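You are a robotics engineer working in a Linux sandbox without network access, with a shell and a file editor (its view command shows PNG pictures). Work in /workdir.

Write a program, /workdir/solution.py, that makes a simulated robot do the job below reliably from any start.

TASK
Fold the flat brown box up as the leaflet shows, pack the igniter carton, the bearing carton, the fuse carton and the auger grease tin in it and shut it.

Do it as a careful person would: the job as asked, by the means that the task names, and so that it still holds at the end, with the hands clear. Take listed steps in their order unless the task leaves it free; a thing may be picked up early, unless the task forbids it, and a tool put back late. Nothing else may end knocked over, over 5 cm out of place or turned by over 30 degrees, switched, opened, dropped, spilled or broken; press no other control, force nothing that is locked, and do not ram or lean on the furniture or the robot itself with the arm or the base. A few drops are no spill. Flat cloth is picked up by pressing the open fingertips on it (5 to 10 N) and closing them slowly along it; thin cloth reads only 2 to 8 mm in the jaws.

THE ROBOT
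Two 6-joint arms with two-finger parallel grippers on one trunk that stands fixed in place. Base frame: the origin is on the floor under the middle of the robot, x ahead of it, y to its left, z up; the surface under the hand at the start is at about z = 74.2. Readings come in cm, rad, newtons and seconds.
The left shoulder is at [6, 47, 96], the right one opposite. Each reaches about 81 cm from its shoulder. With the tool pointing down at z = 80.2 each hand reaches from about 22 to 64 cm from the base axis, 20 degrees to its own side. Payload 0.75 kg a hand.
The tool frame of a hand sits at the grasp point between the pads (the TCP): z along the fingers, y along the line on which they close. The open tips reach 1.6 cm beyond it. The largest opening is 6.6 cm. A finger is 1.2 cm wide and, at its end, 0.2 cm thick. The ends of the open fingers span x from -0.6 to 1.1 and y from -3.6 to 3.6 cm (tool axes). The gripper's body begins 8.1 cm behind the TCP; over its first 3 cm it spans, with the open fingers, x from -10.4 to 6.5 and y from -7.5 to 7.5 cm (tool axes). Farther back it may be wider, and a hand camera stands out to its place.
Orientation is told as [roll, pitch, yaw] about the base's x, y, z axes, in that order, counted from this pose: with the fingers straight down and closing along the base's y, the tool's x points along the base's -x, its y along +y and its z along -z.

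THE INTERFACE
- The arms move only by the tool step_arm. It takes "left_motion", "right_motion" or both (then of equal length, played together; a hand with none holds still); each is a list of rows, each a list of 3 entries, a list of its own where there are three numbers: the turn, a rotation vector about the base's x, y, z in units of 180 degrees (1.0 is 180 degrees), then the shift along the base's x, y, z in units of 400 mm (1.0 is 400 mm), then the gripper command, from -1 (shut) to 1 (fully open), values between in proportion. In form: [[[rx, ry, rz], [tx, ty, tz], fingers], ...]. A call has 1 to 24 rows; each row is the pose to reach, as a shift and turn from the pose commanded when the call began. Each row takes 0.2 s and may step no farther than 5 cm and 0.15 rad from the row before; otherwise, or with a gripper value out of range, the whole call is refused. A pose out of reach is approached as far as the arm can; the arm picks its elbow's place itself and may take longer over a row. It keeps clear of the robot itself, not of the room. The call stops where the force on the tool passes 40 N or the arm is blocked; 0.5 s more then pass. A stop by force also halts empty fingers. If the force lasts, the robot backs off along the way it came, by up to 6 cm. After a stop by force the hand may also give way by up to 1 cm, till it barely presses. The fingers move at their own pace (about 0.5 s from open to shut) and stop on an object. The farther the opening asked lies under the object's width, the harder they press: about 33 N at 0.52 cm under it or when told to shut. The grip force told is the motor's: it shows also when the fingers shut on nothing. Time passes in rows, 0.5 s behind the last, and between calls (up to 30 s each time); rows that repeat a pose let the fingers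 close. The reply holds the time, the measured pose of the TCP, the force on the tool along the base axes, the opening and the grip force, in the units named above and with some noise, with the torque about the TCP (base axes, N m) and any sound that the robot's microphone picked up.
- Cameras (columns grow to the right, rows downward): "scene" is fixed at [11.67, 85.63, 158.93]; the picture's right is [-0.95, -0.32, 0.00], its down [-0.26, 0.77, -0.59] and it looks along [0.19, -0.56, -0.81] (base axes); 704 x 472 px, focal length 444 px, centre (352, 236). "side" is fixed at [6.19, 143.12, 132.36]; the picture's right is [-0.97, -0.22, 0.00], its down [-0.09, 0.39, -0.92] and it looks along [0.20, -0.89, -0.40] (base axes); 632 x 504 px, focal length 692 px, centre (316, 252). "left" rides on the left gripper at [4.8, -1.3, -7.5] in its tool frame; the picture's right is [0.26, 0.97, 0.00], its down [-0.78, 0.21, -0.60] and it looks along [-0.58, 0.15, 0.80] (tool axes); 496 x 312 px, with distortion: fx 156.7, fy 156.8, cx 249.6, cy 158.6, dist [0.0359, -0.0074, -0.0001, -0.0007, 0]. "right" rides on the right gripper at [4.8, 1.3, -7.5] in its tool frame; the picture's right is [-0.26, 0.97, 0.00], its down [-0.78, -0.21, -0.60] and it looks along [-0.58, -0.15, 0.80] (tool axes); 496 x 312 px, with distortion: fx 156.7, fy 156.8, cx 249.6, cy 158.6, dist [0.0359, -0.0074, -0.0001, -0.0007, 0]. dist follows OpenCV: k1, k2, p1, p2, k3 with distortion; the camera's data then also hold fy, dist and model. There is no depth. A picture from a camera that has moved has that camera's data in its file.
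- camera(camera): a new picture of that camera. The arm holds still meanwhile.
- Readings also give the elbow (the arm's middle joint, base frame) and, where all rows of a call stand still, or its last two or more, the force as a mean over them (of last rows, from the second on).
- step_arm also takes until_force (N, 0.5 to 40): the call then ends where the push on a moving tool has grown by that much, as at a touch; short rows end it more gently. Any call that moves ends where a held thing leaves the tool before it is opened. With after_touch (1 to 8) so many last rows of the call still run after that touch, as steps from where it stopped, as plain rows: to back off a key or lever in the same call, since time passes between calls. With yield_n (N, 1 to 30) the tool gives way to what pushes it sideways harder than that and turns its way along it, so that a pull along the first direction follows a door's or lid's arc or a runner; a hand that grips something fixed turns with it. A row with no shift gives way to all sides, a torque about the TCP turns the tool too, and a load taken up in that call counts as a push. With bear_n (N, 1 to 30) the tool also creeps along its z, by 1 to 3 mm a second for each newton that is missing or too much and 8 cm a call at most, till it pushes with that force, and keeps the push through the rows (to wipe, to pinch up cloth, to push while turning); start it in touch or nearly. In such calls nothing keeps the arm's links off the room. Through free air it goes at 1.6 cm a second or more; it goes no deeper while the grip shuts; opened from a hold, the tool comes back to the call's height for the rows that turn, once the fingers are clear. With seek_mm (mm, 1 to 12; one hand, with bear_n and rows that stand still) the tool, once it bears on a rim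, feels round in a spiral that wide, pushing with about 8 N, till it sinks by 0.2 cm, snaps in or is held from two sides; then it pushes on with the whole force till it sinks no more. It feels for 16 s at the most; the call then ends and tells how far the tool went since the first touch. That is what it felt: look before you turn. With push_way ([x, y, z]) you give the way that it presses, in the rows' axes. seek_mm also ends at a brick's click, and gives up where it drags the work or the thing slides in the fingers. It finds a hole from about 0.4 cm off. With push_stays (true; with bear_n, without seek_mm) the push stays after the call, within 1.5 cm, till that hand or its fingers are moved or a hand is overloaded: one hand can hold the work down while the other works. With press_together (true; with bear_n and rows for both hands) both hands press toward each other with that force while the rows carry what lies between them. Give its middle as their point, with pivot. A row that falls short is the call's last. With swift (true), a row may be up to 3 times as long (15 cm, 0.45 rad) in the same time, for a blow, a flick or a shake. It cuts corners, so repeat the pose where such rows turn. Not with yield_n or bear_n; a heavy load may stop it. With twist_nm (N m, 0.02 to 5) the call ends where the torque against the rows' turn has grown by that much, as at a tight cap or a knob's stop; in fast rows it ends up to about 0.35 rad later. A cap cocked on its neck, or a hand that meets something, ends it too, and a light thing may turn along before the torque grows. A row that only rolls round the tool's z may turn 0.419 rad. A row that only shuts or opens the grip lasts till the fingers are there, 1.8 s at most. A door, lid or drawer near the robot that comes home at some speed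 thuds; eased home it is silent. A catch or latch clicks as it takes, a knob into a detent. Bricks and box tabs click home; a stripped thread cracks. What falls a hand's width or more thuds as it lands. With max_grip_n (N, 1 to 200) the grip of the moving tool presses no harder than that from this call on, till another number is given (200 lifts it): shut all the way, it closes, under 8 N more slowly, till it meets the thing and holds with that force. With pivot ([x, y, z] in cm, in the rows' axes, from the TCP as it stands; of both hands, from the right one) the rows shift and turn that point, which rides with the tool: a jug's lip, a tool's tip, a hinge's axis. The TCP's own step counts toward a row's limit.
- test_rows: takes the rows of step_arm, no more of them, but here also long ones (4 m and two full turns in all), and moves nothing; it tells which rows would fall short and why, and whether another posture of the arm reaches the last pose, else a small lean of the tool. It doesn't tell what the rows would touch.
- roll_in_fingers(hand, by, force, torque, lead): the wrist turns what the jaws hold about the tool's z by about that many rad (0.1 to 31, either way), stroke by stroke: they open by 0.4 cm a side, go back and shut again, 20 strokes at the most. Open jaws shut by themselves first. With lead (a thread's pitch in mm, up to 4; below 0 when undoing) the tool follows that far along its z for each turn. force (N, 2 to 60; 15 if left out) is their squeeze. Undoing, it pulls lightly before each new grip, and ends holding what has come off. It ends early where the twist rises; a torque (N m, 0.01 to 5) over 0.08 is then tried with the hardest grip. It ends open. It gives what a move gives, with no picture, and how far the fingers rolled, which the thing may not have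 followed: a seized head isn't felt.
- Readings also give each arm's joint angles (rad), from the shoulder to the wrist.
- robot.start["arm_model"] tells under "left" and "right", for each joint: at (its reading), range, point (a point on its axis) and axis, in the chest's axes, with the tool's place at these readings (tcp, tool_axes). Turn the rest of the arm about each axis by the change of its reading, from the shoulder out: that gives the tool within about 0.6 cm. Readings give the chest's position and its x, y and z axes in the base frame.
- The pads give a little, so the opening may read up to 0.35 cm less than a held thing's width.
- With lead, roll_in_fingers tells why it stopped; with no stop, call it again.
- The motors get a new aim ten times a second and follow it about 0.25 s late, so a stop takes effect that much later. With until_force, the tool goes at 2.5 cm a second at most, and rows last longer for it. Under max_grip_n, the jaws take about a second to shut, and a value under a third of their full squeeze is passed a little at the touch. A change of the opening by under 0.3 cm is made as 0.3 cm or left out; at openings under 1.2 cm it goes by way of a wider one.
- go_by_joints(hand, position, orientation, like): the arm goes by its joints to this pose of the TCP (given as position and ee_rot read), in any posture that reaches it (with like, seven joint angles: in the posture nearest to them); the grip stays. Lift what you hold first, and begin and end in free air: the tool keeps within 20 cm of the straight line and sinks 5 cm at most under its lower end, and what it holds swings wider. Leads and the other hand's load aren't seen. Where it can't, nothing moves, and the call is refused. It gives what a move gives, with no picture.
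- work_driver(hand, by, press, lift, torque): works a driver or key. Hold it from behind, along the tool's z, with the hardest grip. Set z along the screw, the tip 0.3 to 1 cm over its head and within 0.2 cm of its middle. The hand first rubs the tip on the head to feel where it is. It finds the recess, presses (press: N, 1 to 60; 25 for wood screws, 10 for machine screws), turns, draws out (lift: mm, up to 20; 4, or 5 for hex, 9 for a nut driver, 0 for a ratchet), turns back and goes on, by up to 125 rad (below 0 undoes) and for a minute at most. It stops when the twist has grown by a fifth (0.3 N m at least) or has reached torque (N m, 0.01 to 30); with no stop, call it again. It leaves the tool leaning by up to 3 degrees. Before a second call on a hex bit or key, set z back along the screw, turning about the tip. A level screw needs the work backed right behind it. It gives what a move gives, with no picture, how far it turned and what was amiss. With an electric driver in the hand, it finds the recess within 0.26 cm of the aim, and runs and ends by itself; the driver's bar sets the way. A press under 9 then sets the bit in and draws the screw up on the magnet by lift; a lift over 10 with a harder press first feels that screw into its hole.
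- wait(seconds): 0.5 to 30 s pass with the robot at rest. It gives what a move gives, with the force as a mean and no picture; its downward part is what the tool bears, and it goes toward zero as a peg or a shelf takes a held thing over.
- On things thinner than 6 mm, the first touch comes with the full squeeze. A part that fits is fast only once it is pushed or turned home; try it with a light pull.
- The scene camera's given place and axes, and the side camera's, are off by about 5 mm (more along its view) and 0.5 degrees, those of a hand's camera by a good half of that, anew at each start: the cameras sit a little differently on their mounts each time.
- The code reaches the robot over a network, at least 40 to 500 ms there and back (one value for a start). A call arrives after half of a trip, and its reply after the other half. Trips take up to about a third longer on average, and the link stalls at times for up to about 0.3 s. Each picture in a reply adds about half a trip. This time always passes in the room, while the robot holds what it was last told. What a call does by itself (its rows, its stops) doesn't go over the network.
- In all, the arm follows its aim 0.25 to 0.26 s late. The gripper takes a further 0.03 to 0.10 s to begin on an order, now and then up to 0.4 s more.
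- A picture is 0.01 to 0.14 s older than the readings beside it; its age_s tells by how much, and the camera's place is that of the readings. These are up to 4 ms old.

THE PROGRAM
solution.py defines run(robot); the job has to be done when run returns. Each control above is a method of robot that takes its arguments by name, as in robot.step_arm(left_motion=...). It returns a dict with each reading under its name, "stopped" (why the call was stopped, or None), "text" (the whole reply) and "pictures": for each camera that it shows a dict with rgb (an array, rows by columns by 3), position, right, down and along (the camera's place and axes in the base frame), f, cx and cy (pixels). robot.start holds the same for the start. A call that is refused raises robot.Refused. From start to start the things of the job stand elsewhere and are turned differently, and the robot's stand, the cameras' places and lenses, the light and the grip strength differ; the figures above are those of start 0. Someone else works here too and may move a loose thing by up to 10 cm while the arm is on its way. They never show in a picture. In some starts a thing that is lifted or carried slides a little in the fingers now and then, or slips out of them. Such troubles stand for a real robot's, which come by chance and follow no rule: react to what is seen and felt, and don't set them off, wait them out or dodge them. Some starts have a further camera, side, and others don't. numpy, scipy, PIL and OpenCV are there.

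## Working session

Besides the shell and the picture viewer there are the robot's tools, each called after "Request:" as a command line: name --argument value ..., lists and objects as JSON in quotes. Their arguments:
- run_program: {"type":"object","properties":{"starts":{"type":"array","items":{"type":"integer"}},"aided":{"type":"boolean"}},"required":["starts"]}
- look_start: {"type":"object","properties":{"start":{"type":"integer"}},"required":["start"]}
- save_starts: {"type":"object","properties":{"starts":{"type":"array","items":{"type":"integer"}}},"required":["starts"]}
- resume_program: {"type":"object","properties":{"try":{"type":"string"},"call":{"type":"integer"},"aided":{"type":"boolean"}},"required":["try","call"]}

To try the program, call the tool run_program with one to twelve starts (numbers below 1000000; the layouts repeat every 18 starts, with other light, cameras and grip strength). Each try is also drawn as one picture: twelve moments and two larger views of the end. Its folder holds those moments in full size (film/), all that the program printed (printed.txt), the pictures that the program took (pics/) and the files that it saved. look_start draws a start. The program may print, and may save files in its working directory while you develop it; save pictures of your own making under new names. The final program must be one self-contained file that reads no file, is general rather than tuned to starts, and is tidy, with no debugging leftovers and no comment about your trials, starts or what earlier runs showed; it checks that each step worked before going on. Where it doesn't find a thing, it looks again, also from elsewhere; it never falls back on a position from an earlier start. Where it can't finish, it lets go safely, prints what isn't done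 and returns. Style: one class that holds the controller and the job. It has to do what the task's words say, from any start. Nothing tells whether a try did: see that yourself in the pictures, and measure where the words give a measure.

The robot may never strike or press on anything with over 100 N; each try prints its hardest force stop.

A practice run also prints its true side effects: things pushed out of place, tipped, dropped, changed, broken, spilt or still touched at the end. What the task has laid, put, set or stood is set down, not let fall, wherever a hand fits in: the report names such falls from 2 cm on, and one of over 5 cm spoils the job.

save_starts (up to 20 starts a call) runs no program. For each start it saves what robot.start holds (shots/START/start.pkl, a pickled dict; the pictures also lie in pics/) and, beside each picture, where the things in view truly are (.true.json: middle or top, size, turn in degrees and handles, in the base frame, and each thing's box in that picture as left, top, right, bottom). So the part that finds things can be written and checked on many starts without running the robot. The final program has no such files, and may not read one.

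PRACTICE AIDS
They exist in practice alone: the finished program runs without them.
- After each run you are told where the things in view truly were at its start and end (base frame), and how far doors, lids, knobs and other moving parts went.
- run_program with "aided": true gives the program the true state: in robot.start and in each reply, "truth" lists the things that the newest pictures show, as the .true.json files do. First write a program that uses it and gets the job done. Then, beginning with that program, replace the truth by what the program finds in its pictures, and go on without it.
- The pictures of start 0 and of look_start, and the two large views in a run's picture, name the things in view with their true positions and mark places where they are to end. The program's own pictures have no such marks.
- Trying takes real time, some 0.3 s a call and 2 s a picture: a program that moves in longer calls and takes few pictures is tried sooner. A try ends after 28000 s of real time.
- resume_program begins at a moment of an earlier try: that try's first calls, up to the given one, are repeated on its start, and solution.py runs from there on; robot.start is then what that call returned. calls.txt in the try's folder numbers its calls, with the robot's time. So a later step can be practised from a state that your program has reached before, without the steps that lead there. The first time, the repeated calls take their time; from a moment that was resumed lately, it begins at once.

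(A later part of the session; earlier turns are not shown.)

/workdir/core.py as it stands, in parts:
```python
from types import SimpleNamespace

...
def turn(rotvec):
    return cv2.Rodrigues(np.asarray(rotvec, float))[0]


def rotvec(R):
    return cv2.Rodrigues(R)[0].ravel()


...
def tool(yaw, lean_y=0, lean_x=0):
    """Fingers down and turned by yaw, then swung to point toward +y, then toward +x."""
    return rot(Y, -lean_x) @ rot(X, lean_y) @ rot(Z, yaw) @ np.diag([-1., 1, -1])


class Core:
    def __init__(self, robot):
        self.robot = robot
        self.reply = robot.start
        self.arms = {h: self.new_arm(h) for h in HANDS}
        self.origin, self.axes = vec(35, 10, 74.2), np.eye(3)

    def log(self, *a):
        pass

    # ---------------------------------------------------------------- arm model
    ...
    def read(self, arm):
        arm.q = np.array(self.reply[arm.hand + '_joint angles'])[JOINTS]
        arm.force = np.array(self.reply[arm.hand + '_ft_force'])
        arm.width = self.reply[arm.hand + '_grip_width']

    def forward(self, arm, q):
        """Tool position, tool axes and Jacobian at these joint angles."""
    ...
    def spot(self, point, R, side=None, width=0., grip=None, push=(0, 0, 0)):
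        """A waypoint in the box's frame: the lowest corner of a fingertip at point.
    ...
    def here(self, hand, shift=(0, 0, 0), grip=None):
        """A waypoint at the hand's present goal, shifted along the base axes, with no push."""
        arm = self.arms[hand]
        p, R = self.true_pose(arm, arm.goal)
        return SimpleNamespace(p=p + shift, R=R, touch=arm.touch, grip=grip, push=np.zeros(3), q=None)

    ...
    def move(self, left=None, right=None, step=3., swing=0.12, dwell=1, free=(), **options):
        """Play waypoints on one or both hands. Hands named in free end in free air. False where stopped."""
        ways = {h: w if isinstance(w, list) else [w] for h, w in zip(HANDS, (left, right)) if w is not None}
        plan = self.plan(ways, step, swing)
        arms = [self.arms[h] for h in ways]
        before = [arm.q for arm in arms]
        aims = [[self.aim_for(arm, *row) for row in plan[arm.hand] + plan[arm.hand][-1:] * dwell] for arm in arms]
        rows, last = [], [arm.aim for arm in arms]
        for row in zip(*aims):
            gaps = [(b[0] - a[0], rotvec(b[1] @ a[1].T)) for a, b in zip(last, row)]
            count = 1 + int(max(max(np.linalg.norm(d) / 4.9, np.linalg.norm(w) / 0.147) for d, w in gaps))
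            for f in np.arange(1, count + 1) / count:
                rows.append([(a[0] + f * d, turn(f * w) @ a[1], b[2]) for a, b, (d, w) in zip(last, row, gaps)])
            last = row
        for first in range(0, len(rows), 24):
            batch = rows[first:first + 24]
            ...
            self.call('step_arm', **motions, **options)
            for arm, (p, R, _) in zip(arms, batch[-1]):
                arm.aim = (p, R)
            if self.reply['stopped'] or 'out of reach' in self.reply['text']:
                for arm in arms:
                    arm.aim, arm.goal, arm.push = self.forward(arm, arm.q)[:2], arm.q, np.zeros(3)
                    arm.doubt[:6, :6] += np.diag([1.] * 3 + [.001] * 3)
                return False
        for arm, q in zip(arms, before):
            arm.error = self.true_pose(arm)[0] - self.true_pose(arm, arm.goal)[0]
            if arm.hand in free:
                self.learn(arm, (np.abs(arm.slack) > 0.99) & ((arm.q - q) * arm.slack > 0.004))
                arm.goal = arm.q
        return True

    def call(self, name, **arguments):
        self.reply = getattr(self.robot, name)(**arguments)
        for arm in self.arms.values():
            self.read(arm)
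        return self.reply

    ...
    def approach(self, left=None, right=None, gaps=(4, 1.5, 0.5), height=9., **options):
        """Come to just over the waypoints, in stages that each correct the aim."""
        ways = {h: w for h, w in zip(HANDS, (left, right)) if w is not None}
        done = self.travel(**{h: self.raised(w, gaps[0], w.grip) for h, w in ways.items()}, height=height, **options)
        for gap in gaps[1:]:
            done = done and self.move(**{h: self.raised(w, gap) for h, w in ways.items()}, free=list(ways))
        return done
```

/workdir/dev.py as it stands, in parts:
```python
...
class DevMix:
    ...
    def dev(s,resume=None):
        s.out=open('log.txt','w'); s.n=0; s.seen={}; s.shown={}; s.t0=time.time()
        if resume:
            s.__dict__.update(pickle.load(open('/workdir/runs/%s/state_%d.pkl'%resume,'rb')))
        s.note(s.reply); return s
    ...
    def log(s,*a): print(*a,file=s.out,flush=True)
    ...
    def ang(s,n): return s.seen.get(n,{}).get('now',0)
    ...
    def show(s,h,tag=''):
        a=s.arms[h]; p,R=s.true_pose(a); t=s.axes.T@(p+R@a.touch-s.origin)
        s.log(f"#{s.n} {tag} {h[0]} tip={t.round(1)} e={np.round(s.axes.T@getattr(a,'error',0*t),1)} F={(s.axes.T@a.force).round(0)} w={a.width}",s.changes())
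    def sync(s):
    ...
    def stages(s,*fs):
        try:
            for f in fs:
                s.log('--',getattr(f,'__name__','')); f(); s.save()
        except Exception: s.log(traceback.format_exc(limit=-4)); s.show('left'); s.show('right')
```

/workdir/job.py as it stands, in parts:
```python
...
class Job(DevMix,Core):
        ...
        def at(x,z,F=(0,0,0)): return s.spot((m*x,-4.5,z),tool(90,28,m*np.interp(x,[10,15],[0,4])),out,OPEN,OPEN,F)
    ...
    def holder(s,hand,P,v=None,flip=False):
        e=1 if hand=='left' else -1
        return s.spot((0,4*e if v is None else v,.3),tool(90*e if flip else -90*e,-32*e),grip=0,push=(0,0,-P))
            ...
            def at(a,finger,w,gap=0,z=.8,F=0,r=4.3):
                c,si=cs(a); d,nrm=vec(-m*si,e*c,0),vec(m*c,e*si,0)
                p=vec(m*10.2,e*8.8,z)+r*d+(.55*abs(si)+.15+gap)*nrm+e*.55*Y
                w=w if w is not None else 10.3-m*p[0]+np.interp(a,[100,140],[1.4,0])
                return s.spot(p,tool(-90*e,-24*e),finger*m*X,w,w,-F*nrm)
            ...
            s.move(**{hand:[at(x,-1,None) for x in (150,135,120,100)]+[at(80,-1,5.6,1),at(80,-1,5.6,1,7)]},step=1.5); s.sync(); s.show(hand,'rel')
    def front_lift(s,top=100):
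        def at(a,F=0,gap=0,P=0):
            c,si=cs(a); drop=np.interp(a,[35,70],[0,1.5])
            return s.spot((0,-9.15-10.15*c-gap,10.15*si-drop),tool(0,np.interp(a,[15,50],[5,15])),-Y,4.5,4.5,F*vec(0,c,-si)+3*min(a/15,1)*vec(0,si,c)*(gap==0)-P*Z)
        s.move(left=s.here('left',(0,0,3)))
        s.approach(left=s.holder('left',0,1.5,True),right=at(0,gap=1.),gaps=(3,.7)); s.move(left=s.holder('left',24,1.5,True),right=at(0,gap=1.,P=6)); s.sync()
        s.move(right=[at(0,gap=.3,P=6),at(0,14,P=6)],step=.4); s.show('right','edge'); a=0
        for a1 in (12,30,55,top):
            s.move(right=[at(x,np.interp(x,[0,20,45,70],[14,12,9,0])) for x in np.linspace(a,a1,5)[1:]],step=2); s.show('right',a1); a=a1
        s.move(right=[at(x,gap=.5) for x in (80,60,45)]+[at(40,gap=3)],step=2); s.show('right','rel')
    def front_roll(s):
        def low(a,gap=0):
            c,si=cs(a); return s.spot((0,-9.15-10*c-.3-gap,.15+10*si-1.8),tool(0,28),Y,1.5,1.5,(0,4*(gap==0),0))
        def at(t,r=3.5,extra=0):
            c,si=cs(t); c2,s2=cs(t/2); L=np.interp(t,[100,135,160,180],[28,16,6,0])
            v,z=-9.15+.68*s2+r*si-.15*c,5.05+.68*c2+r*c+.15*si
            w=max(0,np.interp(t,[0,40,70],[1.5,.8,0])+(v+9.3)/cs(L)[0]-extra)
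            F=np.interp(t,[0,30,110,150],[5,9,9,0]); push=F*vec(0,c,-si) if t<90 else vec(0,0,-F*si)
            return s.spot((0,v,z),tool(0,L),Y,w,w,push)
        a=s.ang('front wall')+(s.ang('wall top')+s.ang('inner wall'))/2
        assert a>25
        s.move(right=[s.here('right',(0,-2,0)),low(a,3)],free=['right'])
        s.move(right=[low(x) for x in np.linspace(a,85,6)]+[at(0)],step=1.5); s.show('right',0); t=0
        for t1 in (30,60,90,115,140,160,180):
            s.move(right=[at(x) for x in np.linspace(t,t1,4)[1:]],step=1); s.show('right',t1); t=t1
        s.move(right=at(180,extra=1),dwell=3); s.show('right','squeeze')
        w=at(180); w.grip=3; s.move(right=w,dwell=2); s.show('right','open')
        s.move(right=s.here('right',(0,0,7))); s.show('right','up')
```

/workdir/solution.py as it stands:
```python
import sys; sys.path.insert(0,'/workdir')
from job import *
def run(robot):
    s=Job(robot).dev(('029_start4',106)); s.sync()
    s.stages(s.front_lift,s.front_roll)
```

Request:
resume_program --try "029_start4" --call 106 --aided true

```text
start 4: the program ran to its end; ended at 250 s after 11 calls; force stops 0; side effects: spares box is still touched; picture: runs/031_start4/film.png
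truly, at the start (base frame, cm): flat brown box middle [36.3, 9.4, 74.3], turned 3.0 degrees; igniter carton middle [39.6, -16.9, 75.3], turned -72.0 degrees; flat brown box inside top [36.3, 9.5, 74.5], turned 3.0 degrees; bearing carton middle [51.0, -24.7, 75.2], turned 140.0 degrees; fuse carton middle [36.7, -28.7, 75.2], turned -78.0 degrees; auger grease tin middle [53.1, -12.3, 75.3], turned -42.0 degrees; flat brown box front wall middle [37.0, -2.2, 74.3], turned to -0.0 degrees (shut 90.0, open 0.0); flat brown box left side middle [23.7, 8.6, 74.3], turned to 0.0 degrees (shut 90.0, open 0.0); flat brown box wall top middle [37.2, -5.0, 74.3], turned to -0.0 degrees (shut 90.0, open 0.0); flat brown box left front ear middle [24.5, -3.1, 74.3], turned to -0.0 degrees (shut 90.0, open 0.0); flat brown box back wall middle [35.7, 21.0, 74.3], turned to -0.0 degrees (shut 90.0, open 0.0); flat brown box right side middle [48.9, 10.1, 74.3], turned to 0.0 degrees (shut 90.0, open 0.0); flat brown box inner wall middle [37.4, -7.8, 74.3], turned to 0.0 degrees (shut 90.0, open 0.0); flat brown box right front ear middle [49.6, -1.6, 74.3], turned to -0.0 degrees (shut 90.0, open 0.0); flat brown box left back ear middle [23.1, 20.2, 74.3], turned to 0.0 degrees (shut 90.0, open 0.0); flat brown box right back ear middle [48.2, 21.7, 74.3], turned to 0.0 degrees (shut 90.0, open 0.0)
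truly, at the end (base frame, cm): flat brown box middle [35.3, 7.0, 74.3], turned 1.0 degrees; igniter carton middle [39.8, -20.5, 75.3], turned -69.0 degrees; flat brown box inside top [35.3, 7.2, 74.5], turned 1.0 degrees; bearing carton middle [51.0, -24.7, 75.2], turned 140.0 degrees; fuse carton middle [36.7, -28.7, 75.2], turned -78.0 degrees; auger grease tin middle [54.7, -12.2, 75.3], turned -49.0 degrees; flat brown box inner wall middle [35.7, -10.1, 74.5], turned to -1.6 degrees (shut 90.0, open 0.0); flat brown box wall top middle [35.6, -7.4, 74.4], turned to 3.3 degrees (shut 90.0, open 0.0); flat brown box back wall middle [35.0, 18.7, 74.3], turned to 0.0 degrees (shut 90.0, open 0.0); flat brown box front wall middle [35.6, -4.6, 74.4], turned to 0.0 degrees (shut 90.0, open 0.0); flat brown box left side middle [25.0, 6.8, 76.8], turned to 86.1 degrees (shut 90.0, open 0.0); flat brown box right side middle [45.9, 7.3, 76.8], turned to 79.0 degrees (shut 90.0, open 0.0); flat brown box right front ear middle [43.3, -1.9, 77.3], turned to 84.6 degrees (shut 90.0, open 0.0); flat brown box left front ear middle [28.1, -2.1, 77.0], turned to 86.6 degrees (shut 90.0, open 0.0); flat brown box right back ear middle [45.9, 18.8, 76.7], turned to -6.1 degrees (shut 90.0, open 0.0); flat brown box left back ear middle [23.8, 18.2, 76.7], turned to -20.5 degrees (shut 90.0, open 0.0)
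truly, parts that move: flat brown box front wall turns from 90 (shut) to 0 (open) degrees: -0 at the start, -0 to 3.5 on the way, 0 at the end; flat brown box left side turns from 90 (shut) to 0 (open) degrees: 0 at the start, 0 to 86.1 on the way, 86.1 at the end; flat brown box wall top turns from 90 (shut) to 0 (open) degrees: -0 at the start, -0 to 8 on the way, 3.3 at the end; flat brown box left front ear turns from 90 (shut) to 0 (open) degrees: -0 at the start, -0 to 86.6 on the way, 86.6 at the end; flat brown box back wall turns from 90 (shut) to 0 (open) degrees: -0 at the start, -0 to -0 on the way, 0 at the end; flat brown box right side turns from 90 (shut) to 0 (open) degrees: 0 at the start, 0 to 79 on the way, 79 at the end; flat brown box inner wall turns from 90 (shut) to 0 (open) degrees: 0 at the start, -1.6 to 7.6 on the way, -1.6 at the end; flat brown box right front ear turns from 90 (shut) to 0 (open) degrees: -0 at the start, -0 to 84.6 on the way, 84.6 at the end
```

```bash
cd /workdir && cat $(ls -d runs/* | tail -1)/log.txt
```

```text
-- front_lift
#112 edge r tip=[ -0.4 -19.2  -0.3] e=[-0.4  0.1 -0.3] F=[ -6. -17.   2.] w=4.72 LBE=-20 LFE=87 LS=86 RBE=-6 RFE=85 RS=79 box=35.2,7.1,74.3/1/0
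#113 12 r tip=[ -0.3 -19.    1.6] e=[-0.3  0.1 -0.5] F=[ -5. -15.  -0.] w=4.75 FW=4 IW=8 WT=8
#114 30 r tip=[ -0.6 -17.    4.9] e=[-0.6  0.9 -0.2] F=[ 2.  2. -2.] w=4.54 FW=0 IW=-2 WT=3
#115 55 r tip=[ -0.5 -14.3   7.3] e=[-0.5  0.7 -0.1] F=[-3. -4.  0.] w=4.54 
#116 100 r tip=[-0.3 -7.1  8.6] e=[-0.3  0.3  0.1] F=[-4. -5.  1.] w=4.54 
#117 rel r tip=[  0.2 -19.9   6. ] e=[ 0.1 -0.  -0.3] F=[ 3.  4. -2.] w=4.54 
== saved 117  clock 249.8 real 22
-- front_roll
Traceback (most recent call last):
  File "/workdir/dev.py", line 53, in stages
    s.log('--',getattr(f,'__name__','')); f(); s.save()
                                          ~^^
  File "/workdir/job.py", line 86, in front_roll
    assert a>25
           ^^^^
AssertionError

#117  l tip=[0.1 1.5 0.1] e=[-0.2  0.2 -0.2] F=[-5. 10. 29.] w=0.0 
#117  r tip=[  0.2 -19.9   6. ] e=[ 0.1 -0.  -0.3] F=[ 3.  4. -2.] w=4.54 
```

```bash
cd /workdir && python3 - <<'E'
s=open('job.py').read()
s=s.replace("at(0,14,P=6)","at(0,16,P=6)").replace("for a1 in (12,30,55,top)","for a1 in (12,18,24,30,40,55,top)").replace("[0,20,45,70],[14,12,9,0]","[0,12,30,45,70],[16,19,19,14,0]").replace("np.linspace(a,a1,5)[1:]],step=2); s.show('right',a1)","np.linspace(a,a1,3 if a1<50 else 6)[1:]],step=2,dwell=0); s.show('right',a1)")
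open('job.py','w').write(s)
E
python3 dry.py | cut -c1-250 | grep -v err | tail -4
```

```text
-- front_lift
== ok, clock 22 {'left': 'j2<35 j3>105 j5>27 |j4|<58 |j6|<105', 'right': 'j2<40 j3>69 j5>31 |j4|<29 |j6|<54'} 
-- front_roll
== ok, clock 38 {'right': 'j2<50 j3>63 j5>32 |j4|<48 |j6|<53'} 
```

Request:
resume_program --try "029_start4" --call 106 --aided true

```text
start 4: the program ran to its end; ended at 253 s after 14 calls; force stops 0; side effects: spares box is still touched; picture: runs/032_start4/film.png
truly, at the start (base frame, cm): flat brown box middle [36.3, 9.4, 74.3], turned 3.0 degrees; igniter carton middle [39.6, -16.9, 75.3], turned -72.0 degrees; flat brown box inside top [36.3, 9.5, 74.5], turned 3.0 degrees; bearing carton middle [51.0, -24.7, 75.2], turned 140.0 degrees; fuse carton middle [36.7, -28.7, 75.2], turned -78.0 degrees; auger grease tin middle [53.1, -12.3, 75.3], turned -42.0 degrees; flat brown box front wall middle [37.0, -2.2, 74.3], turned to -0.0 degrees (shut 90.0, open 0.0); flat brown box left side middle [23.7, 8.6, 74.3], turned to 0.0 degrees (shut 90.0, open 0.0); flat brown box wall top middle [37.2, -5.0, 74.3], turned to -0.0 degrees (shut 90.0, open 0.0); flat brown box left front ear middle [24.5, -3.1, 74.3], turned to -0.0 degrees (shut 90.0, open 0.0); flat brown box back wall middle [35.7, 21.0, 74.3], turned to -0.0 degrees (shut 90.0, open 0.0); flat brown box right side middle [48.9, 10.1, 74.3], turned to 0.0 degrees (shut 90.0, open 0.0); flat brown box inner wall middle [37.4, -7.8, 74.3], turned to 0.0 degrees (shut 90.0, open 0.0); flat brown box right front ear middle [49.6, -1.6, 74.3], turned to -0.0 degrees (shut 90.0, open 0.0); flat brown box left back ear middle [23.1, 20.2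, 74.3], turned to 0.0 degrees (shut 90.0, open 0.0); flat brown box right back ear middle [48.2, 21.7, 74.3], turned to 0.0 degrees (shut 90.0, open 0.0)
truly, at the end (base frame, cm): flat brown box middle [35.3, 7.1, 74.3], turned 1.0 degrees; igniter carton middle [39.8, -20.5, 75.3], turned -69.0 degrees; flat brown box inside top [35.3, 7.2, 74.5], turned 1.0 degrees; bearing carton middle [51.0, -24.7, 75.2], turned 140.0 degrees; fuse carton middle [36.7, -28.7, 75.2], turned -78.0 degrees; auger grease tin middle [54.7, -12.2, 75.3], turned -49.0 degrees; flat brown box inner wall middle [35.6, -10.1, 74.4], turned to -0.3 degrees (shut 90.0, open 0.0); flat brown box wall top middle [35.6, -7.4, 74.4], turned to -0.3 degrees (shut 90.0, open 0.0); flat brown box back wall middle [35.0, 18.7, 74.3], turned to 0.0 degrees (shut 90.0, open 0.0); flat brown box front wall middle [35.5, -4.6, 74.4], turned to 0.6 degrees (shut 90.0, open 0.0); flat brown box left side middle [24.9, 6.8, 76.8], turned to 86.1 degrees (shut 90.0, open 0.0); flat brown box right side middle [45.9, 7.3, 76.8], turned to 79.0 degrees (shut 90.0, open 0.0); flat brown box right front ear middle [43.2, -1.9, 77.3], turned to 84.6 degrees (shut 90.0, open 0.0); flat brown box left front ear middle [28.1, -2.1, 77.0], turned to 86.6 degrees (shut 90.0, open 0.0); flat brown box right back ear middle [45.9, 18.9, 76.7], turned to -6.1 degrees (shut 90.0, open 0.0); flat brown box left back ear middle [23.7, 18.2, 76.7], turned to -20.5 degrees (shut 90.0, open 0.0)
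truly, parts that move: flat brown box front wall turns from 90 (shut) to 0 (open) degrees: -0 at the start, -0 to 0.6 on the way, 0.6 at the end; flat brown box left side turns from 90 (shut) to 0 (open) degrees: 0 at the start, 0 to 86.1 on the way, 86.1 at the end; flat brown box wall top turns from 90 (shut) to 0 (open) degrees: -0 at the start, -0.3 to 6.6 on the way, -0.3 at the end; flat brown box left front ear turns from 90 (shut) to 0 (open) degrees: -0 at the start, -0 to 86.6 on the way, 86.6 at the end; flat brown box back wall turns from 90 (shut) to 0 (open) degrees: -0 at the start, -0 to -0 on the way, 0 at the end; flat brown box right side turns from 90 (shut) to 0 (open) degrees: 0 at the start, 0 to 79 on the way, 79 at the end; flat brown box inner wall turns from 90 (shut) to 0 (open) degrees: 0 at the start, -0.3 to 7.1 on the way, -0.3 at the end; flat brown box right front ear turns from 90 (shut) to 0 (open) degrees: -0 at the start, -0 to 84.6 on the way, 84.6 at the end
```

```bash
cd /workdir && cat $(ls -d runs/* | tail -1)/log.txt
```

```text
-- front_lift
#112 edge r tip=[ -0.3 -19.1  -0.2] e=[-0.3  0.2 -0.2] F=[ -4. -16.   2.] w=4.75 LBE=-20 LFE=87 LS=86 RBE=-6 RFE=85 RS=79 box=35.2,7.1,74.3/1/0
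#113 12 r tip=[ -0.1 -18.7   1.9] e=[-0.1  0.4 -0.2] F=[-0. -6. -5.] w=4.69 IW=7 WT=7
#114 18 r tip=[ -0.8 -16.3   3.6] e=[-0.9  2.4  0.5] F=[ 3.  5. -2.] w=4.54 FW=1 IW=0 WT=0
#115 24 r tip=[ -0.9 -16.3   4.3] e=[-0.9  2.1  0.2] F=[ 3.  4. -1.] w=4.54 
#116 30 r tip=[ -0.9 -15.9   5.1] e=[-0.9  2.   0.1] F=[ 3.  4. -2.] w=4.54 
#117 40 r tip=[ -0.7 -15.5   6. ] e=[-0.7  1.4 -0.2] F=[-1. -1. -3.] w=4.54 
#118 55 r tip=[ -0.4 -14.2   7.3] e=[-0.4  0.7 -0.2] F=[-3. -3.  0.] w=4.54 
#119 100 r tip=[-0.1 -7.   8.4] e=[-0.1  0.4 -0. ] F=[-4. -5. -0.] w=4.54 
#120 rel r tip=[  0.1 -19.9   6.1] e=[ 0.1  0.  -0.2] F=[ 4.  4. -2.] w=4.54 
== saved 120  clock 252.4 real 22
-- front_roll
Traceback (most recent call last):
  File "/workdir/dev.py", line 53, in stages
    s.log('--',getattr(f,'__name__','')); f(); s.save()
                                          ~^^
  File "/workdir/job.py", line 86, in front_roll
    assert a>25
           ^^^^
AssertionError

#120  l tip=[-0.   1.5  0.1] e=[-0.2  0.1 -0.2] F=[-3.  5. 29.] w=0.0 
#120  r tip=[  0.1 -19.9   6.1] e=[ 0.1  0.  -0.2] F=[ 4.  4. -2.] w=4.54 
```

```bash
cd /workdir && python3 - <<'E'
s=open('job.py').read()
a=s.index('    def front_lift'); b=s.index('    def front_roll')
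s=s[:a]+'''    def front_lift(s,top=75):
        def wall(grip,tilt=0,P=0,width=0):
            w=s.spot((10.35,-1,2.8+36.4*np.tan(np.radians(tilt))),tool(90,-25-tilt),grip=grip,push=(0,0,-P)); return w
        def at(a,F=0,gap=0):
            c,si=cs(a); L=np.interp(a,[12,60],[35,20]); drop=2.0
            return s.spot((5.5,-9.15-10.4*c+drop*cs(L+3)[1]-gap,.15+10.4*si-drop*cs(L+3)[0]),tool(0,L),-Y,5,5,F*vec(0,si,c))
        s.move(left=s.here('left',(0,0,3)))
        s.approach(left=wall(3.5),right=at(10,gap=3.5),gaps=(4,0)); s.move(left=wall(0),max_grip_n=25,dwell=4); s.show('left','grip')
        s.move(left=wall(0,3.5)); s.show('left','tilt'); s.log(s.seen['inner wall']['centre'])
        s.move(right=at(10),step=1); s.show('right','under')
        s.move(left=wall(0,0,12)); s.show('left','down'); a=10
        for a1 in (30,50,top):
            s.move(right=[at(x,4) for x in np.linspace(a,a1,4)[1:]],step=2); s.show('right',a1); a=a1
        s.move(right=[at(x) for x in (60,45,30)]+[at(25,gap=4)],step=2); s.show('right','rel')
        s.move(left=[wall(3),wall(3)],dwell=2); s.move(left=s.here('left',(0,0,5))); s.sync()
        s.approach(left=s.holder('left',0,3,True),gaps=(3,.7),max_grip_n=200,height=7); s.move(left=s.holder('left',20,3,True)); s.sync(); s.show('left','hold')
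'''+s[b:]
s=s.replace("assert a>25","assert a>20")
open('job.py','w').write(s)
E
python3 dry.py | cut -c1-250 | grep -v err | tail -4
```

```text
[37.4, -7.8, 74.3]
== ok, clock 28 {'left': 'j2<46 j3>72 j5>27 |j4|<60 |j6|<121', 'right': 'j2<39 j3>72 j5>31 |j4|<62 |j6|<54'} 
-- front_roll
== ok, clock 45 {'right': 'j2<50 j3>63 j5>32 |j4|<51 |j6|<53'} 
```

Request:
resume_program --try "029_start4" --call 106 --aided true

```text
start 4: the program ran to its end; ended at 275 s after 24 calls; force stops 0; side effects: spares box is still touched; spares box front is still touched; spares box inner is still touched; picture: runs/033_start4/film.png
truly, at the start (base frame, cm): flat brown box middle [36.3, 9.4, 74.3], turned 3.0 degrees; igniter carton middle [39.6, -16.9, 75.3], turned -72.0 degrees; flat brown box inside top [36.3, 9.5, 74.5], turned 3.0 degrees; bearing carton middle [51.0, -24.7, 75.2], turned 140.0 degrees; fuse carton middle [36.7, -28.7, 75.2], turned -78.0 degrees; auger grease tin middle [53.1, -12.3, 75.3], turned -42.0 degrees; flat brown box front wall middle [37.0, -2.2, 74.3], turned to -0.0 degrees (shut 90.0, open 0.0); flat brown box left side middle [23.7, 8.6, 74.3], turned to 0.0 degrees (shut 90.0, open 0.0); flat brown box wall top middle [37.2, -5.0, 74.3], turned to -0.0 degrees (shut 90.0, open 0.0); flat brown box left front ear middle [24.5, -3.1, 74.3], turned to -0.0 degrees (shut 90.0, open 0.0); flat brown box back wall middle [35.7, 21.0, 74.3], turned to -0.0 degrees (shut 90.0, open 0.0); flat brown box right side middle [48.9, 10.1, 74.3], turned to 0.0 degrees (shut 90.0, open 0.0); flat brown box inner wall middle [37.4, -7.8, 74.3], turned to 0.0 degrees (shut 90.0, open 0.0); flat brown box right front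 ear middle [49.6, -1.6, 74.3], turned to -0.0 degrees (shut 90.0, open 0.0); flat brown box left back ear middle [23.1, 20.2, 74.3], turned to 0.0 degrees (shut 90.0, open 0.0); flat brown box right back ear middle [48.2, 21.7, 74.3], turned to 0.0 degrees (shut 90.0, open 0.0)
truly, at the end (base frame, cm): flat brown box middle [35.6, 7.8, 74.3], turned 0.0 degrees; igniter carton middle [39.8, -20.5, 75.3], turned -69.0 degrees; flat brown box inside top [35.6, 7.9, 74.5], turned 0.0 degrees; bearing carton middle [51.0, -24.7, 75.2], turned 140.0 degrees; fuse carton middle [36.7, -28.7, 75.2], turned -78.0 degrees; auger grease tin middle [54.7, -12.2, 75.3], turned -49.0 degrees; flat brown box wall top middle [35.6, -1.2, 79.2], turned to 97.4 degrees (shut 90.0, open 0.0); flat brown box inner wall middle [35.6, 1.0, 77.7], turned to 32.3 degrees (shut 90.0, open 0.0); flat brown box front wall middle [35.6, -1.5, 76.8], turned to 88.3 degrees (shut 90.0, open 0.0); flat brown box left front ear middle [28.4, -1.1, 76.8], turned to 90.2 degrees (shut 90.0, open 0.0); flat brown box right front ear middle [42.8, -1.0, 76.7], turned to 91.2 degrees (shut 90.0, open 0.0); flat brown box back wall middle [35.5, 19.4, 74.4], turned to 0.2 degrees (shut 90.0, open 0.0); flat brown box right side middle [45.7, 7.8, 76.8], turned to 91.4 degrees (shut 90.0, open 0.0); flat brown box left side middle [25.4, 7.7, 76.8], turned to 90.2 degrees (shut 90.0, open 0.0); flat brown box right back ear middle [45.9, 19.4, 76.8], turned to -6.0 degrees (shut 90.0, open 0.0); flat brown box left back ear middle [24.4, 19.1, 76.8], turned to -20.5 degrees (shut 90.0, open 0.0)
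truly, parts that move: flat brown box front wall turns from 90 (shut) to 0 (open) degrees: -0 at the start, -0 to 90.8 on the way, 88.3 at the end; flat brown box left side turns from 90 (shut) to 0 (open) degrees: 0 at the start, 0 to 90.2 on the way, 90.2 at the end; flat brown box wall top turns from 90 (shut) to 0 (open) degrees: -0 at the start, -0 to 97.4 on the way, 97.4 at the end; flat brown box left front ear turns from 90 (shut) to 0 (open) degrees: -0 at the start, -0 to 96.6 on the way, 90.2 at the end; flat brown box back wall turns from 90 (shut) to 0 (open) degrees: -0 at the start, -0 to 1.2 on the way, 0.2 at the end; flat brown box right side turns from 90 (shut) to 0 (open) degrees: 0 at the start, 0 to 91.4 on the way, 91.4 at the end; flat brown box inner wall turns from 90 (shut) to 0 (open) degrees: 0 at the start, 0 to 32.3 on the way, 32.3 at the end; flat brown box right front ear turns from 90 (shut) to 0 (open) degrees: -0 at the start, -0 to 95.4 on the way, 91.2 at the end
```

```bash
cd /workdir && cat $(ls -d runs/* | tail -1)/log.txt
```

```text
-- front_lift
#111 grip l tip=[10.4 -1.3  2.8] e=[ 0.1 -0.3 -0. ] F=[-3.  2.  3.] w=0.2 LBE=-20 LFE=87 LS=86 RBE=-6 RFE=85 RS=89 box=35.7,7.2,74.3/1/0
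#112 tilt l tip=[10.3 -1.1  5. ] e=[-0.  -0.1 -0.1] F=[ 6. -5. -3.] w=0.18 BW=1 RS=86 box=35.6,7.2,75.9/1/4
[35.7, -10.0, 76.8]
#113 under r tip=[  5.4 -18.1   0.4] e=[-0.2  0.1 -0. ] F=[-3. -2.  1.] w=5.03 
#114 down l tip=[10.3 -0.7  2.7] e=[-0.1  0.3 -0.1] F=[-7. 11. 17.] w=0.2 BW=0 FW=6 IW=2 LFE=86 RS=88 WT=3 box=35.5,7.8,74.4/0/0
#115 30 r tip=[  5.7 -17.    3.5] e=[ 0.2  0.1 -0.2] F=[-2. -3. -4.] w=5.07 FW=19 IW=8 WT=9
#116 50 r tip=[  5.7 -14.7   6.4] e=[0.2 0.2 0.1] F=[-3. -6.  0.] w=5.05 FW=40 IW=9 WT=10
#117 75 r tip=[  5.5 -11.    8.6] e=[0.  0.  0.2] F=[-3. -6.  0.] w=5.05 FW=68 IW=7 LFE=87 RFE=88 WT=8
#118 rel r tip=[  5.7 -21.4   2.5] e=[ 0.2  0.  -0.3] F=[ 4.  4. -3.] w=5.03 FW=30 IW=1 RFE=85 WT=1
#123 hold l tip=[-0.2  3.1  0.1] e=[-0.1  0.1 -0.2] F=[-5.  5. 23.] w=0.0 RS=83
== saved 123  clock 259.9 real 28
-- front_roll
#125 0 r tip=[-0.1 -8.9  9.3] e=[-0.1  0.4  0.1] F=[-3. -6.  0.] w=1.5 FW=88 IW=5 LFE=89 RFE=89 RS=82 WT=6
#126 30 r tip=[-0.2 -7.   9.1] e=[-0.2  0.4  0.3] F=[-2. -7.  5.] w=3.15 FW=91 IW=13 LFE=92 RFE=92 WT=16
#127 60 r tip=[-0.3 -5.6  7.3] e=[-0.4  0.2 -0.3] F=[-3. -4.  5.] w=4.28 IW=14 LFE=97 RFE=95 WT=42
#128 90 r tip=[-0.4 -5.2  5.1] e=[-0.4 -0.  -0.5] F=[-2. -2.  6.] w=4.65 FW=88 IW=13 LFE=93 LS=87 RS=86 WT=75
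#129 115 r tip=[-0.4 -5.3  3.7] e=[-0.4  0.  -0.3] F=[-4. -4.  7.] w=4.38 LFE=91 LS=90 RFE=92 RS=91 WT=97
   >> 130 stopped in row 4 (right hand): the held thing left the tool; the commanded pose is now the measured one
Traceback (most recent call last):
  File "/workdir/dev.py", line 53, in stages
    s.log('--',getattr(f,'__name__','')); f(); s.save()
                                          ~^^
  File "/workdir/job.py", line 96, in front_roll
    s.move(right=[at(x) for x in np.linspace(t,t1,4)[1:]],step=1); s.show('right',t1); t=t1
    ~~~~~~^^^^^^^^^^^^^^^^^^^^^^^^^^^^^^^^^^^^^^^^^^^^^^^^^^^^^^^
  File "/workdir/core.py", line 212, in move
    self.call('step_arm', **motions, **options)
    ~~~~~~~~~^^^^^^^^^^^^^^^^^^^^^^^^^^^^^^^^^^
  File "/workdir/dev.py", line 21, in call
    if s.strict and (r['stopped'] or 'out of reach' in r['text']): raise RuntimeError('stopped')
                                                                   ^^^^^^^^^^^^^^^^^^^^^^^^^^^^^
RuntimeError: stopped

#130  l tip=[-0.1  3.1  0.1] e=[-0.1  0.1 -0.2] F=[-1.  3.  6.] w=0.0 IW=32 LFE=90 RFE=91
#130  r tip=[-0.3 -6.   2.9] e=[-0.4  0.  -0.3] F=[-1. -4.  0.] w=3.26 
```

```bash
cd /workdir && python3 - <<'E'
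s=open('core.py').read()
a=s.index("        rows, last = [], [arm.aim for arm in arms]"); b=s.index("        for arm, q in zip(arms, before):")
s=s[:a]+'''        if not self.play([dict(zip(ways, row)) for row in zip(*aims)], options):
            for arm in self.arms.values():
                if arm.hand in ways or self.reply['stopped']:
                    arm.aim, arm.goal, arm.push = self.forward(arm, arm.q)[:2], arm.q, np.zeros(3)
                    arm.doubt[:6, :6] += np.diag([1.] * 3 + [.001] * 3)
            return False
'''+s[b:]
a=s.index("    def call(")
s=s[:a]+'''    def play(self, aims, options):
        """Send aims to the motors. Card that merely shifts between the jaws doesn't end the motion."""
        while aims:
            rows, last = [], {h: self.arms[h].aim for h in aims[0]}
            for i, row in enumerate(aims):
                gaps = {h: (row[h][0] - p, rotvec(row[h][1] @ R.T)) for h, (p, R, *_) in last.items()}
                count = 1 + int(max(max(np.linalg.norm(d) / 4.9, np.linalg.norm(w) / 0.147) for d, w in gaps.values()))
                rows += [(i + int(f == 1), {h: (last[h][0] + f * d, turn(f * w) @ last[h][1], row[h][2])
                                            for h, (d, w) in gaps.items()}) for f in np.arange(1, count + 1) / count]
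                last = row
            rows = rows[:24]
            motions = {}
            for h in last:
                p0, R0 = self.arms[h].aim
                motions[h + '_motion'] = [[(rotvec(R @ R0.T) / np.pi).tolist(), ((p - p0) / 40).tolist(),
                                           float(np.clip(grip / 3.3 - 1, -1, 1))] for p, R, grip in (r[h] for _, r in rows)]
            self.call('step_arm', **motions, **options)
            slipped = re.search(r'stopped in row (\\d+).*held thing left', self.reply['text'])
            if slipped and not self.carrying:
                idle = {h: (*arm.aim, arm.grip) for h, arm in self.arms.items()}
                aims = [{**idle, **row} for row in aims[max(0, rows[int(slipped[1]) - 1][0] - 1):]]
                for arm in self.arms.values():
                    arm.aim = self.forward(arm, arm.q)[:2]
                    arm.doubt[:6, :6] += np.diag([.05] * 3 + [.0001] * 3)
            elif self.reply['stopped'] or 'out of reach' in self.reply['text']:
                return False
            else:
                for h, (p, R, _) in rows[-1][1].items():
                    self.arms[h].aim = (p, R)
                aims = aims[rows[-1][0]:]
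        return True

'''+s[a:]
s=s.replace("from types import","import re\nfrom types import").replace("class Core:\n","class Core:\n    carrying = False\n")
open('core.py','w').write(s)
s=open('dev.py').read()
s=s.replace("if s.strict and (r['stopped'] or","if s.strict and (r['stopped'] and 'held thing' not in r['text'] or")
open('dev.py','w').write(s)
E
cat > solution.py <<'E'
import sys; sys.path.insert(0,'/workdir')
from job import *
def run(robot):
    s=Job(robot).dev(('033_start4',123)); s.sync()
    s.stages(s.front_roll)
E
python3 dry.py | cut -c1-250 | grep -v err | tail -4
```

```text
-- front_roll
== ok, clock 17 {'right': 'j2<51 j3>60 j5>31 |j4|<51 |j6|<54'} 
```

Request:
resume_program --try "033_start4" --call 123 --aided true

```text
start 4: the program ran to its end; ended at 286 s after 14 calls; force stops 0; side effects: spares box is still touched; picture: runs/034_start4/film.png
truly, at the start (base frame, cm): flat brown box middle [36.3, 9.4, 74.3], turned 3.0 degrees; igniter carton middle [39.6, -16.9, 75.3], turned -72.0 degrees; flat brown box inside top [36.3, 9.5, 74.5], turned 3.0 degrees; bearing carton middle [51.0, -24.7, 75.2], turned 140.0 degrees; fuse carton middle [36.7, -28.7, 75.2], turned -78.0 degrees; auger grease tin middle [53.1, -12.3, 75.3], turned -42.0 degrees; flat brown box front wall middle [37.0, -2.2, 74.3], turned to -0.0 degrees (shut 90.0, open 0.0); flat brown box left side middle [23.7, 8.6, 74.3], turned to 0.0 degrees (shut 90.0, open 0.0); flat brown box wall top middle [37.2, -5.0, 74.3], turned to -0.0 degrees (shut 90.0, open 0.0); flat brown box left front ear middle [24.5, -3.1, 74.3], turned to -0.0 degrees (shut 90.0, open 0.0); flat brown box back wall middle [35.7, 21.0, 74.3], turned to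 -0.0 degrees (shut 90.0, open 0.0); flat brown box right side middle [48.9, 10.1, 74.3], turned to 0.0 degrees (shut 90.0, open 0.0); flat brown box inner wall middle [37.4, -7.8, 74.3], turned to 0.0 degrees (shut 90.0, open 0.0); flat brown box right front ear middle [49.6, -1.6, 74.3], turned to -0.0 degrees (shut 90.0, open 0.0); flat brown box left back ear middle [23.1, 20.2, 74.3], turned to 0.0 degrees (shut 90.0, open 0.0); flat brown box right back ear middle [48.2, 21.7, 74.3], turned to 0.0 degrees (shut 90.0, open 0.0)
truly, at the end (base frame, cm): flat brown box middle [35.8, 7.9, 74.3], turned 1.0 degrees; igniter carton middle [39.8, -20.5, 75.3], turned -69.0 degrees; flat brown box inside top [35.8, 8.0, 74.5], turned 1.0 degrees; bearing carton middle [51.0, -24.7, 75.2], turned 140.0 degrees; fuse carton middle [36.7, -28.7, 75.2], turned -78.0 degrees; auger grease tin middle [54.7, -12.2, 75.3], turned -49.0 degrees; flat brown box inner wall middle [35.9, -2.3, 80.4], turned to 31.6 degrees (shut 90.0, open 0.0); flat brown box wall top middle [36.0, -4.3, 78.5], turned to 56.5 degrees (shut 90.0, open 0.0); flat brown box back wall middle [35.6, 19.5, 74.4], turned to 0.0 degrees (shut 90.0, open 0.0); flat brown box front wall middle [35.9, -2.8, 76.3], turned to 50.9 degrees (shut 90.0, open 0.0); flat brown box left side middle [25.5, 7.7, 76.8], turned to 87.7 degrees (shut 90.0, open 0.0); flat brown box right side middle [46.2, 8.0, 76.8], turned to 83.2 degrees (shut 90.0, open 0.0); flat brown box right front ear middle [43.5, -1.1, 77.1], turned to 84.7 degrees (shut 90.0, open 0.0); flat brown box left front ear middle [28.6, -1.2, 76.9], turned to 86.6 degrees (shut 90.0, open 0.0); flat brown box right back ear middle [46.3, 19.6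, 76.7], turned to -6.0 degrees (shut 90.0, open 0.0); flat brown box left back ear middle [24.4, 19.1, 76.8], turned to -20.5 degrees (shut 90.0, open 0.0)
truly, parts that move: flat brown box front wall turns from 90 (shut) to 0 (open) degrees: -0 at the start, -0 to 90.8 on the way, 50.9 at the end; flat brown box left side turns from 90 (shut) to 0 (open) degrees: 0 at the start, 0 to 90 on the way, 87.7 at the end; flat brown box wall top turns from 90 (shut) to 0 (open) degrees: -0 at the start, -0 to 97.3 on the way, 56.5 at the end; flat brown box left front ear turns from 90 (shut) to 0 (open) degrees: -0 at the start, -0 to 96.6 on the way, 86.6 at the end; flat brown box back wall turns from 90 (shut) to 0 (open) degrees: -0 at the start, -0 to 1.2 on the way, 0 at the end; flat brown box right side turns from 90 (shut) to 0 (open) degrees: 0 at the start, 0 to 90.8 on the way, 83.2 at the end; flat brown box inner wall turns from 90 (shut) to 0 (open) degrees: 0 at the start, 0 to 60.5 on the way, 31.6 at the end; flat brown box right front ear turns from 90 (shut) to 0 (open) degrees: -0 at the start, -0 to 95 on the way, 84.7 at the end
```

```bash
cd /workdir && cat $(ls -d runs/* | tail -1)/log.txt
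```

```text
-- front_roll
#125 0 r tip=[-0.2 -8.9  9.3] e=[-0.2  0.4  0. ] F=[-4. -6. -0.] w=1.5 FW=88 IW=5 LBE=-20 LFE=89 LS=86 RBE=-6 RFE=89 RS=82 WT=6 box=35.6,7.8,74.3/0/0
#126 30 r tip=[-0.2 -6.9  9.2] e=[-0.2  0.4  0.3] F=[-1. -5.  5.] w=3.15 FW=91 IW=13 LFE=92 RFE=92 WT=16
#127 60 r tip=[-0.3 -5.6  7.3] e=[-0.3  0.2 -0.3] F=[-3. -4.  5.] w=4.28 IW=14 LFE=97 RFE=95 WT=43
#128 90 r tip=[-0.4 -5.3  5.1] e=[-0.4 -0.1 -0.5] F=[-3. -2.  6.] w=4.65 FW=87 IW=13 LFE=92 LS=87 RFE=94 RS=86 WT=77
#129 115 r tip=[-0.3 -5.4  3.7] e=[-0.3 -0.  -0.4] F=[-4. -4.  6.] w=4.28 FW=88 IW=14 LFE=91 LS=90 RFE=92 RS=91 WT=96
   >> 130 stopped in row 4 (right hand): the held thing left the tool; the commanded pose is now the measured one
#131 140 r tip=[-0.2 -6.1  2.9] e=[-0.1  0.1  0.3] F=[-5. -8. -2.] w=3.15 IW=35 LFE=90 RFE=90 RS=90
   >> 132 stopped in row 4 (right hand): the held thing left the tool; the commanded pose is now the measured one
#133 160 r tip=[ 0.2 -6.9  2.9] e=[0.2 0.2 0.9] F=[-1. -2.  1.] w=2.25 IW=50 WT=95 box=35.7,7.9,74.3/1/0
#134 180 r tip=[ 0.3 -7.7  2.9] e=[0.3 0.6 1.3] F=[-3. -5.  1.] w=1.6 FW=90 IW=60 WT=97
#135 squeeze r tip=[ 0.3 -8.2  2.8] e=[0.3 0.1 1.3] F=[ -6. -12.   0.] w=1.6 
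#136 open r tip=[ 0.2 -7.5  3.4] e=[0.2 0.8 1.8] F=[ 5. 10.  0.] w=3.04 FW=86 IW=47 LFE=89 LS=89 RFE=89 RS=89 WT=84
#137 up r tip=[ 0.4 -8.  10. ] e=[0.3 0.3 1.4] F=[-1. -0. -3.] w=3.0 FW=51 IW=32 LFE=87 LS=88 RFE=85 RS=83 WT=56
== saved 137  clock 285.8 real 31
```

```bash
cd /workdir && python3 - <<'E'
s=open('job.py').read()
a=s.index('        def at(t,r=3.5,extra=0)')
s=s[:a]+'''        def at(t):
            c,si=cs(t); c2,s2=cs(t/2); L=np.interp(t,[90,115,135],[28,22,10]); r=np.interp(t,[90,115,135],[3.5,3.8,4.4])
            v,z=-9.15+.68*s2+r*si-.15*c,5.05+.68*c2+r*c+.15*si-np.interp(t,[60,120],[0,.3])
            w=np.interp(t,[0,40,70],[1.5,.8,.15])+(v+9.3)/cs(L)[0]
            F=np.interp(t,[0,30,110],[3,5,5])
            return s.spot((0,v,z),tool(0,L),Y,w,w,F*vec(0,c,-si) if t<90 else -F*Z)
        def jaws(w,z=.6,grip=None,P=0): return s.spot((0,-9.3,z),tool(0,0),-Y,w,w if grip is None else grip,-P*Z)
        a=s.ang('front wall')+(s.ang('wall top')+s.ang('inner wall'))/2
        assert a>20
        s.move(right=[s.here('right',(0,-2,0)),low(a,3)],free=['right'])
        s.move(right=[low(x) for x in np.linspace(a,85,6)]+[at(0)],step=1.5); s.show('right',0); t=0
        for t1 in (90,135):
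            s.move(right=[at(x) for x in np.arange(t+15,t1+1,15)],step=1); s.show('right',t1); t=t1
        s.move(right=jaws(4.5,P=5),step=.5); s.show('right','low')
        s.move(right=[jaws(w) for w in (3.8,3.2,2.6)],step=.5); s.show('right','2.6')
        s.move(right=[jaws(w) for w in (2,1.5)]+[jaws(1.1,grip=0)],step=.5,dwell=3); s.show('right','squeeze'); s.call('camera',camera='right'); s.call('camera',camera='left')
        s.move(right=jaws(1.1,grip=3),dwell=2); s.show('right','open')
        s.move(right=s.here('right',(0,0,7))); s.show('right','up'); s.call('camera',camera='right')
'''
open('job.py','w').write(s)
E
python3 dry.py | cut -c1-250 | grep -v err | tail -4
```

```text
-- front_roll
== ok, clock 15 {'right': 'j2<55 j3>56 j5>31 |j4|<51 |j6|<55'} 
```

Request:
resume_program --try "033_start4" --call 123 --aided true

```text
start 4: the program ran to its end; ended at 276 s after 8 calls; force stops 0; side effects: spares box is still touched; spares box front is still touched; spares box inner is still touched; picture: runs/035_start4/film.png
truly, at the start (base frame, cm): flat brown box middle [36.3, 9.4, 74.3], turned 3.0 degrees; igniter carton middle [39.6, -16.9, 75.3], turned -72.0 degrees; flat brown box inside top [36.3, 9.5, 74.5], turned 3.0 degrees; bearing carton middle [51.0, -24.7, 75.2], turned 140.0 degrees; fuse carton middle [36.7, -28.7, 75.2], turned -78.0 degrees; auger grease tin middle [53.1, -12.3, 75.3], turned -42.0 degrees; flat brown box front wall middle [37.0, -2.2, 74.3], turned to -0.0 degrees (shut 90.0, open 0.0); flat brown box left side middle [23.7, 8.6, 74.3], turned to 0.0 degrees (shut 90.0, open 0.0); flat brown box wall top middle [37.2, -5.0, 74.3], turned to -0.0 degrees (shut 90.0, open 0.0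); flat brown box left front ear middle [24.5, -3.1, 74.3], turned to -0.0 degrees (shut 90.0, open 0.0); flat brown box back wall middle [35.7, 21.0, 74.3], turned to -0.0 degrees (shut 90.0, open 0.0); flat brown box right side middle [48.9, 10.1, 74.3], turned to 0.0 degrees (shut 90.0, open 0.0); flat brown box inner wall middle [37.4, -7.8, 74.3], turned to 0.0 degrees (shut 90.0, open 0.0); flat brown box right front ear middle [49.6, -1.6, 74.3], turned to -0.0 degrees (shut 90.0, open 0.0); flat brown box left back ear middle [23.1, 20.2, 74.3], turned to 0.0 degrees (shut 90.0, open 0.0); flat brown box right back ear middle [48.2, 21.7, 74.3], turned to 0.0 degrees (shut 90.0, open 0.0)
truly, at the end (base frame, cm): flat brown box middle [35.3, 7.2, 74.4], turned -1.0 degrees; igniter carton middle [39.8, -20.5, 75.3], turned -69.0 degrees; flat brown box inside top [35.3, 7.4, 74.5], turned -1.0 degrees; bearing carton middle [51.0, -24.7, 75.2], turned 140.0 degrees; fuse carton middle [36.7, -28.7, 75.2], turned -78.0 degrees; auger grease tin middle [54.7, -12.2, 75.3], turned -49.0 degrees; flat brown box front wall middle [35.1, -2.1, 76.8], turned to 86.2 degrees (shut 90.0, open 0.0); flat brown box inner wall middle [35.2, -0.3, 77.9], turned to 104.4 degrees (shut 90.0, open 0.0); flat brown box wall top middle [35.1, -2.0, 79.5], turned to 41.0 degrees (shut 90.0, open 0.0); flat brown box left front ear middle [27.9, -1.5, 76.8], turned to 89.4 degrees (shut 90.0, open 0.0); flat brown box right front ear middle [42.4, -1.7, 76.8], turned to 89.4 degrees (shut 90.0, open 0.0); flat brown box back wall middle [35.4, 18.9, 74.3], turned to 0.0 degrees (shut 90.0, open 0.0); flat brown box right side middle [45.4, 7.1, 76.8], turned to 90.2 degrees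 (shut 90.0, open 0.0); flat brown box left side middle [25.1, 7.4, 76.8], turned to 90.2 degrees (shut 90.0, open 0.0); flat brown box right back ear middle [45.8, 18.7, 76.8], turned to -6.0 degrees (shut 90.0, open 0.0); flat brown box left back ear middle [24.3, 18.8, 76.8], turned to -20.5 degrees (shut 90.0, open 0.0)
truly, parts that move: flat brown box front wall turns from 90 (shut) to 0 (open) degrees: -0 at the start, -0 to 90.6 on the way, 86.2 at the end; flat brown box left side turns from 90 (shut) to 0 (open) degrees: 0 at the start, 0 to 90.5 on the way, 90.2 at the end; flat brown box wall top turns from 90 (shut) to 0 (open) degrees: -0 at the start, -0 to 98.3 on the way, 41 at the end; flat brown box left front ear turns from 90 (shut) to 0 (open) degrees: -0 at the start, -0 to 94.3 on the way, 89.4 at the end; flat brown box back wall turns from 90 (shut) to 0 (open) degrees: -0 at the start, -0 to 0.3 on the way, 0 at the end; flat brown box right side turns from 90 (shut) to 0 (open) degrees: 0 at the start, 0 to 90.5 on the way, 90.2 at the end; flat brown box inner wall turns from 90 (shut) to 0 (open) degrees: 0 at the start, 0 to 104.4 on the way, 104.4 at the end; flat brown box right front ear turns from 90 (shut) to 0 (open) degrees: -0 at the start, -0 to 98.2 on the way, 89.4 at the end
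```

```bash
cd /workdir && cat $(ls -d runs/* | tail -1)/log.txt; ls $(ls -d runs/* | tail -1)/pics/*.png
```

```text
-- front_roll
#125 0 r tip=[-0.1 -9.1  9.1] e=[-0.1  0.2 -0.1] F=[-4. -6. -1.] w=1.5 FW=87 IW=5 LBE=-20 LFE=89 LS=86 RBE=-6 RFE=89 RS=82 WT=6 box=35.6,7.8,74.3/0/0
#126 90 r tip=[-0.1 -4.9  5.9] e=[-0.1  0.3  0.4] F=[-0.  0.  6.] w=4.94 FW=91 IW=14 LFE=94 RFE=98 RS=84 WT=63
#127 135 r tip=[ 0.  -5.1  2.1] e=[0.  0.2 0.1] F=[-3. -3.  6.] w=4.27 IW=31 LFE=93 LS=90 RFE=93 RS=90 WT=98
#128 low r tip=[-0.2 -9.2  0.3] e=[-0.2  0.1 -0.3] F=[-4. -4.  2.] w=4.61 FW=90 IW=30 LFE=91 RFE=91 WT=97
#129 2.6 r tip=[-0.3 -8.9  0.1] e=[-0.4  0.4 -0.5] F=[ 4. 10. -5.] w=3.23 FW=86 IW=93 LFE=89 RFE=89 WT=51
#130 squeeze r tip=[-0.6 -8.7 -0. ] e=[-0.6  0.6 -0.6] F=[ 5. 17. -4.] w=3.09 IW=103 WT=43 box=35.3,7.2,74.4/-1/0
Traceback (most recent call last):
  File "/workdir/job.py", line 100, in front_roll
    s.move(right=[jaws(w) for w in (2,1.5)]+[jaws(1.1,grip=0)],step=.5,dwell=3); s.show('right','squeeze'); s.call('camera',camera='right'); s.call('camera',camera='left')
                                                                                                            ~~~~~~^^^^^^^^^^^^^^^^^^^^^^^^^
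  File "/workdir/dev.py", line 18, in call
    r=super().call(name,**k); s.n+=1; s.note(r)
  File "/workdir/core.py", line 250, in call
    self.read(arm)
    ~~~~~~~~~^^^^^
  File "/workdir/core.py", line 71, in read
    arm.q = np.array(self.reply[arm.hand + '_joint angles'])[JOINTS]
                     ~~~~~~~~~~^^^^^^^^^^^^^^^^^^^^^^^^^^^^
KeyError: 'left_joint angles'

#130  l tip=[-0.4  2.7  0.1] e=[-0.1  0.1 -0.2] F=[-2. -6. 18.] w=0.0 
#130  r tip=[-0.6 -8.7 -0. ] e=[-0.6  0.6 -0.6] F=[ 5. 17. -4.] w=3.09 
runs/035_start4/pics/173_right.png
```

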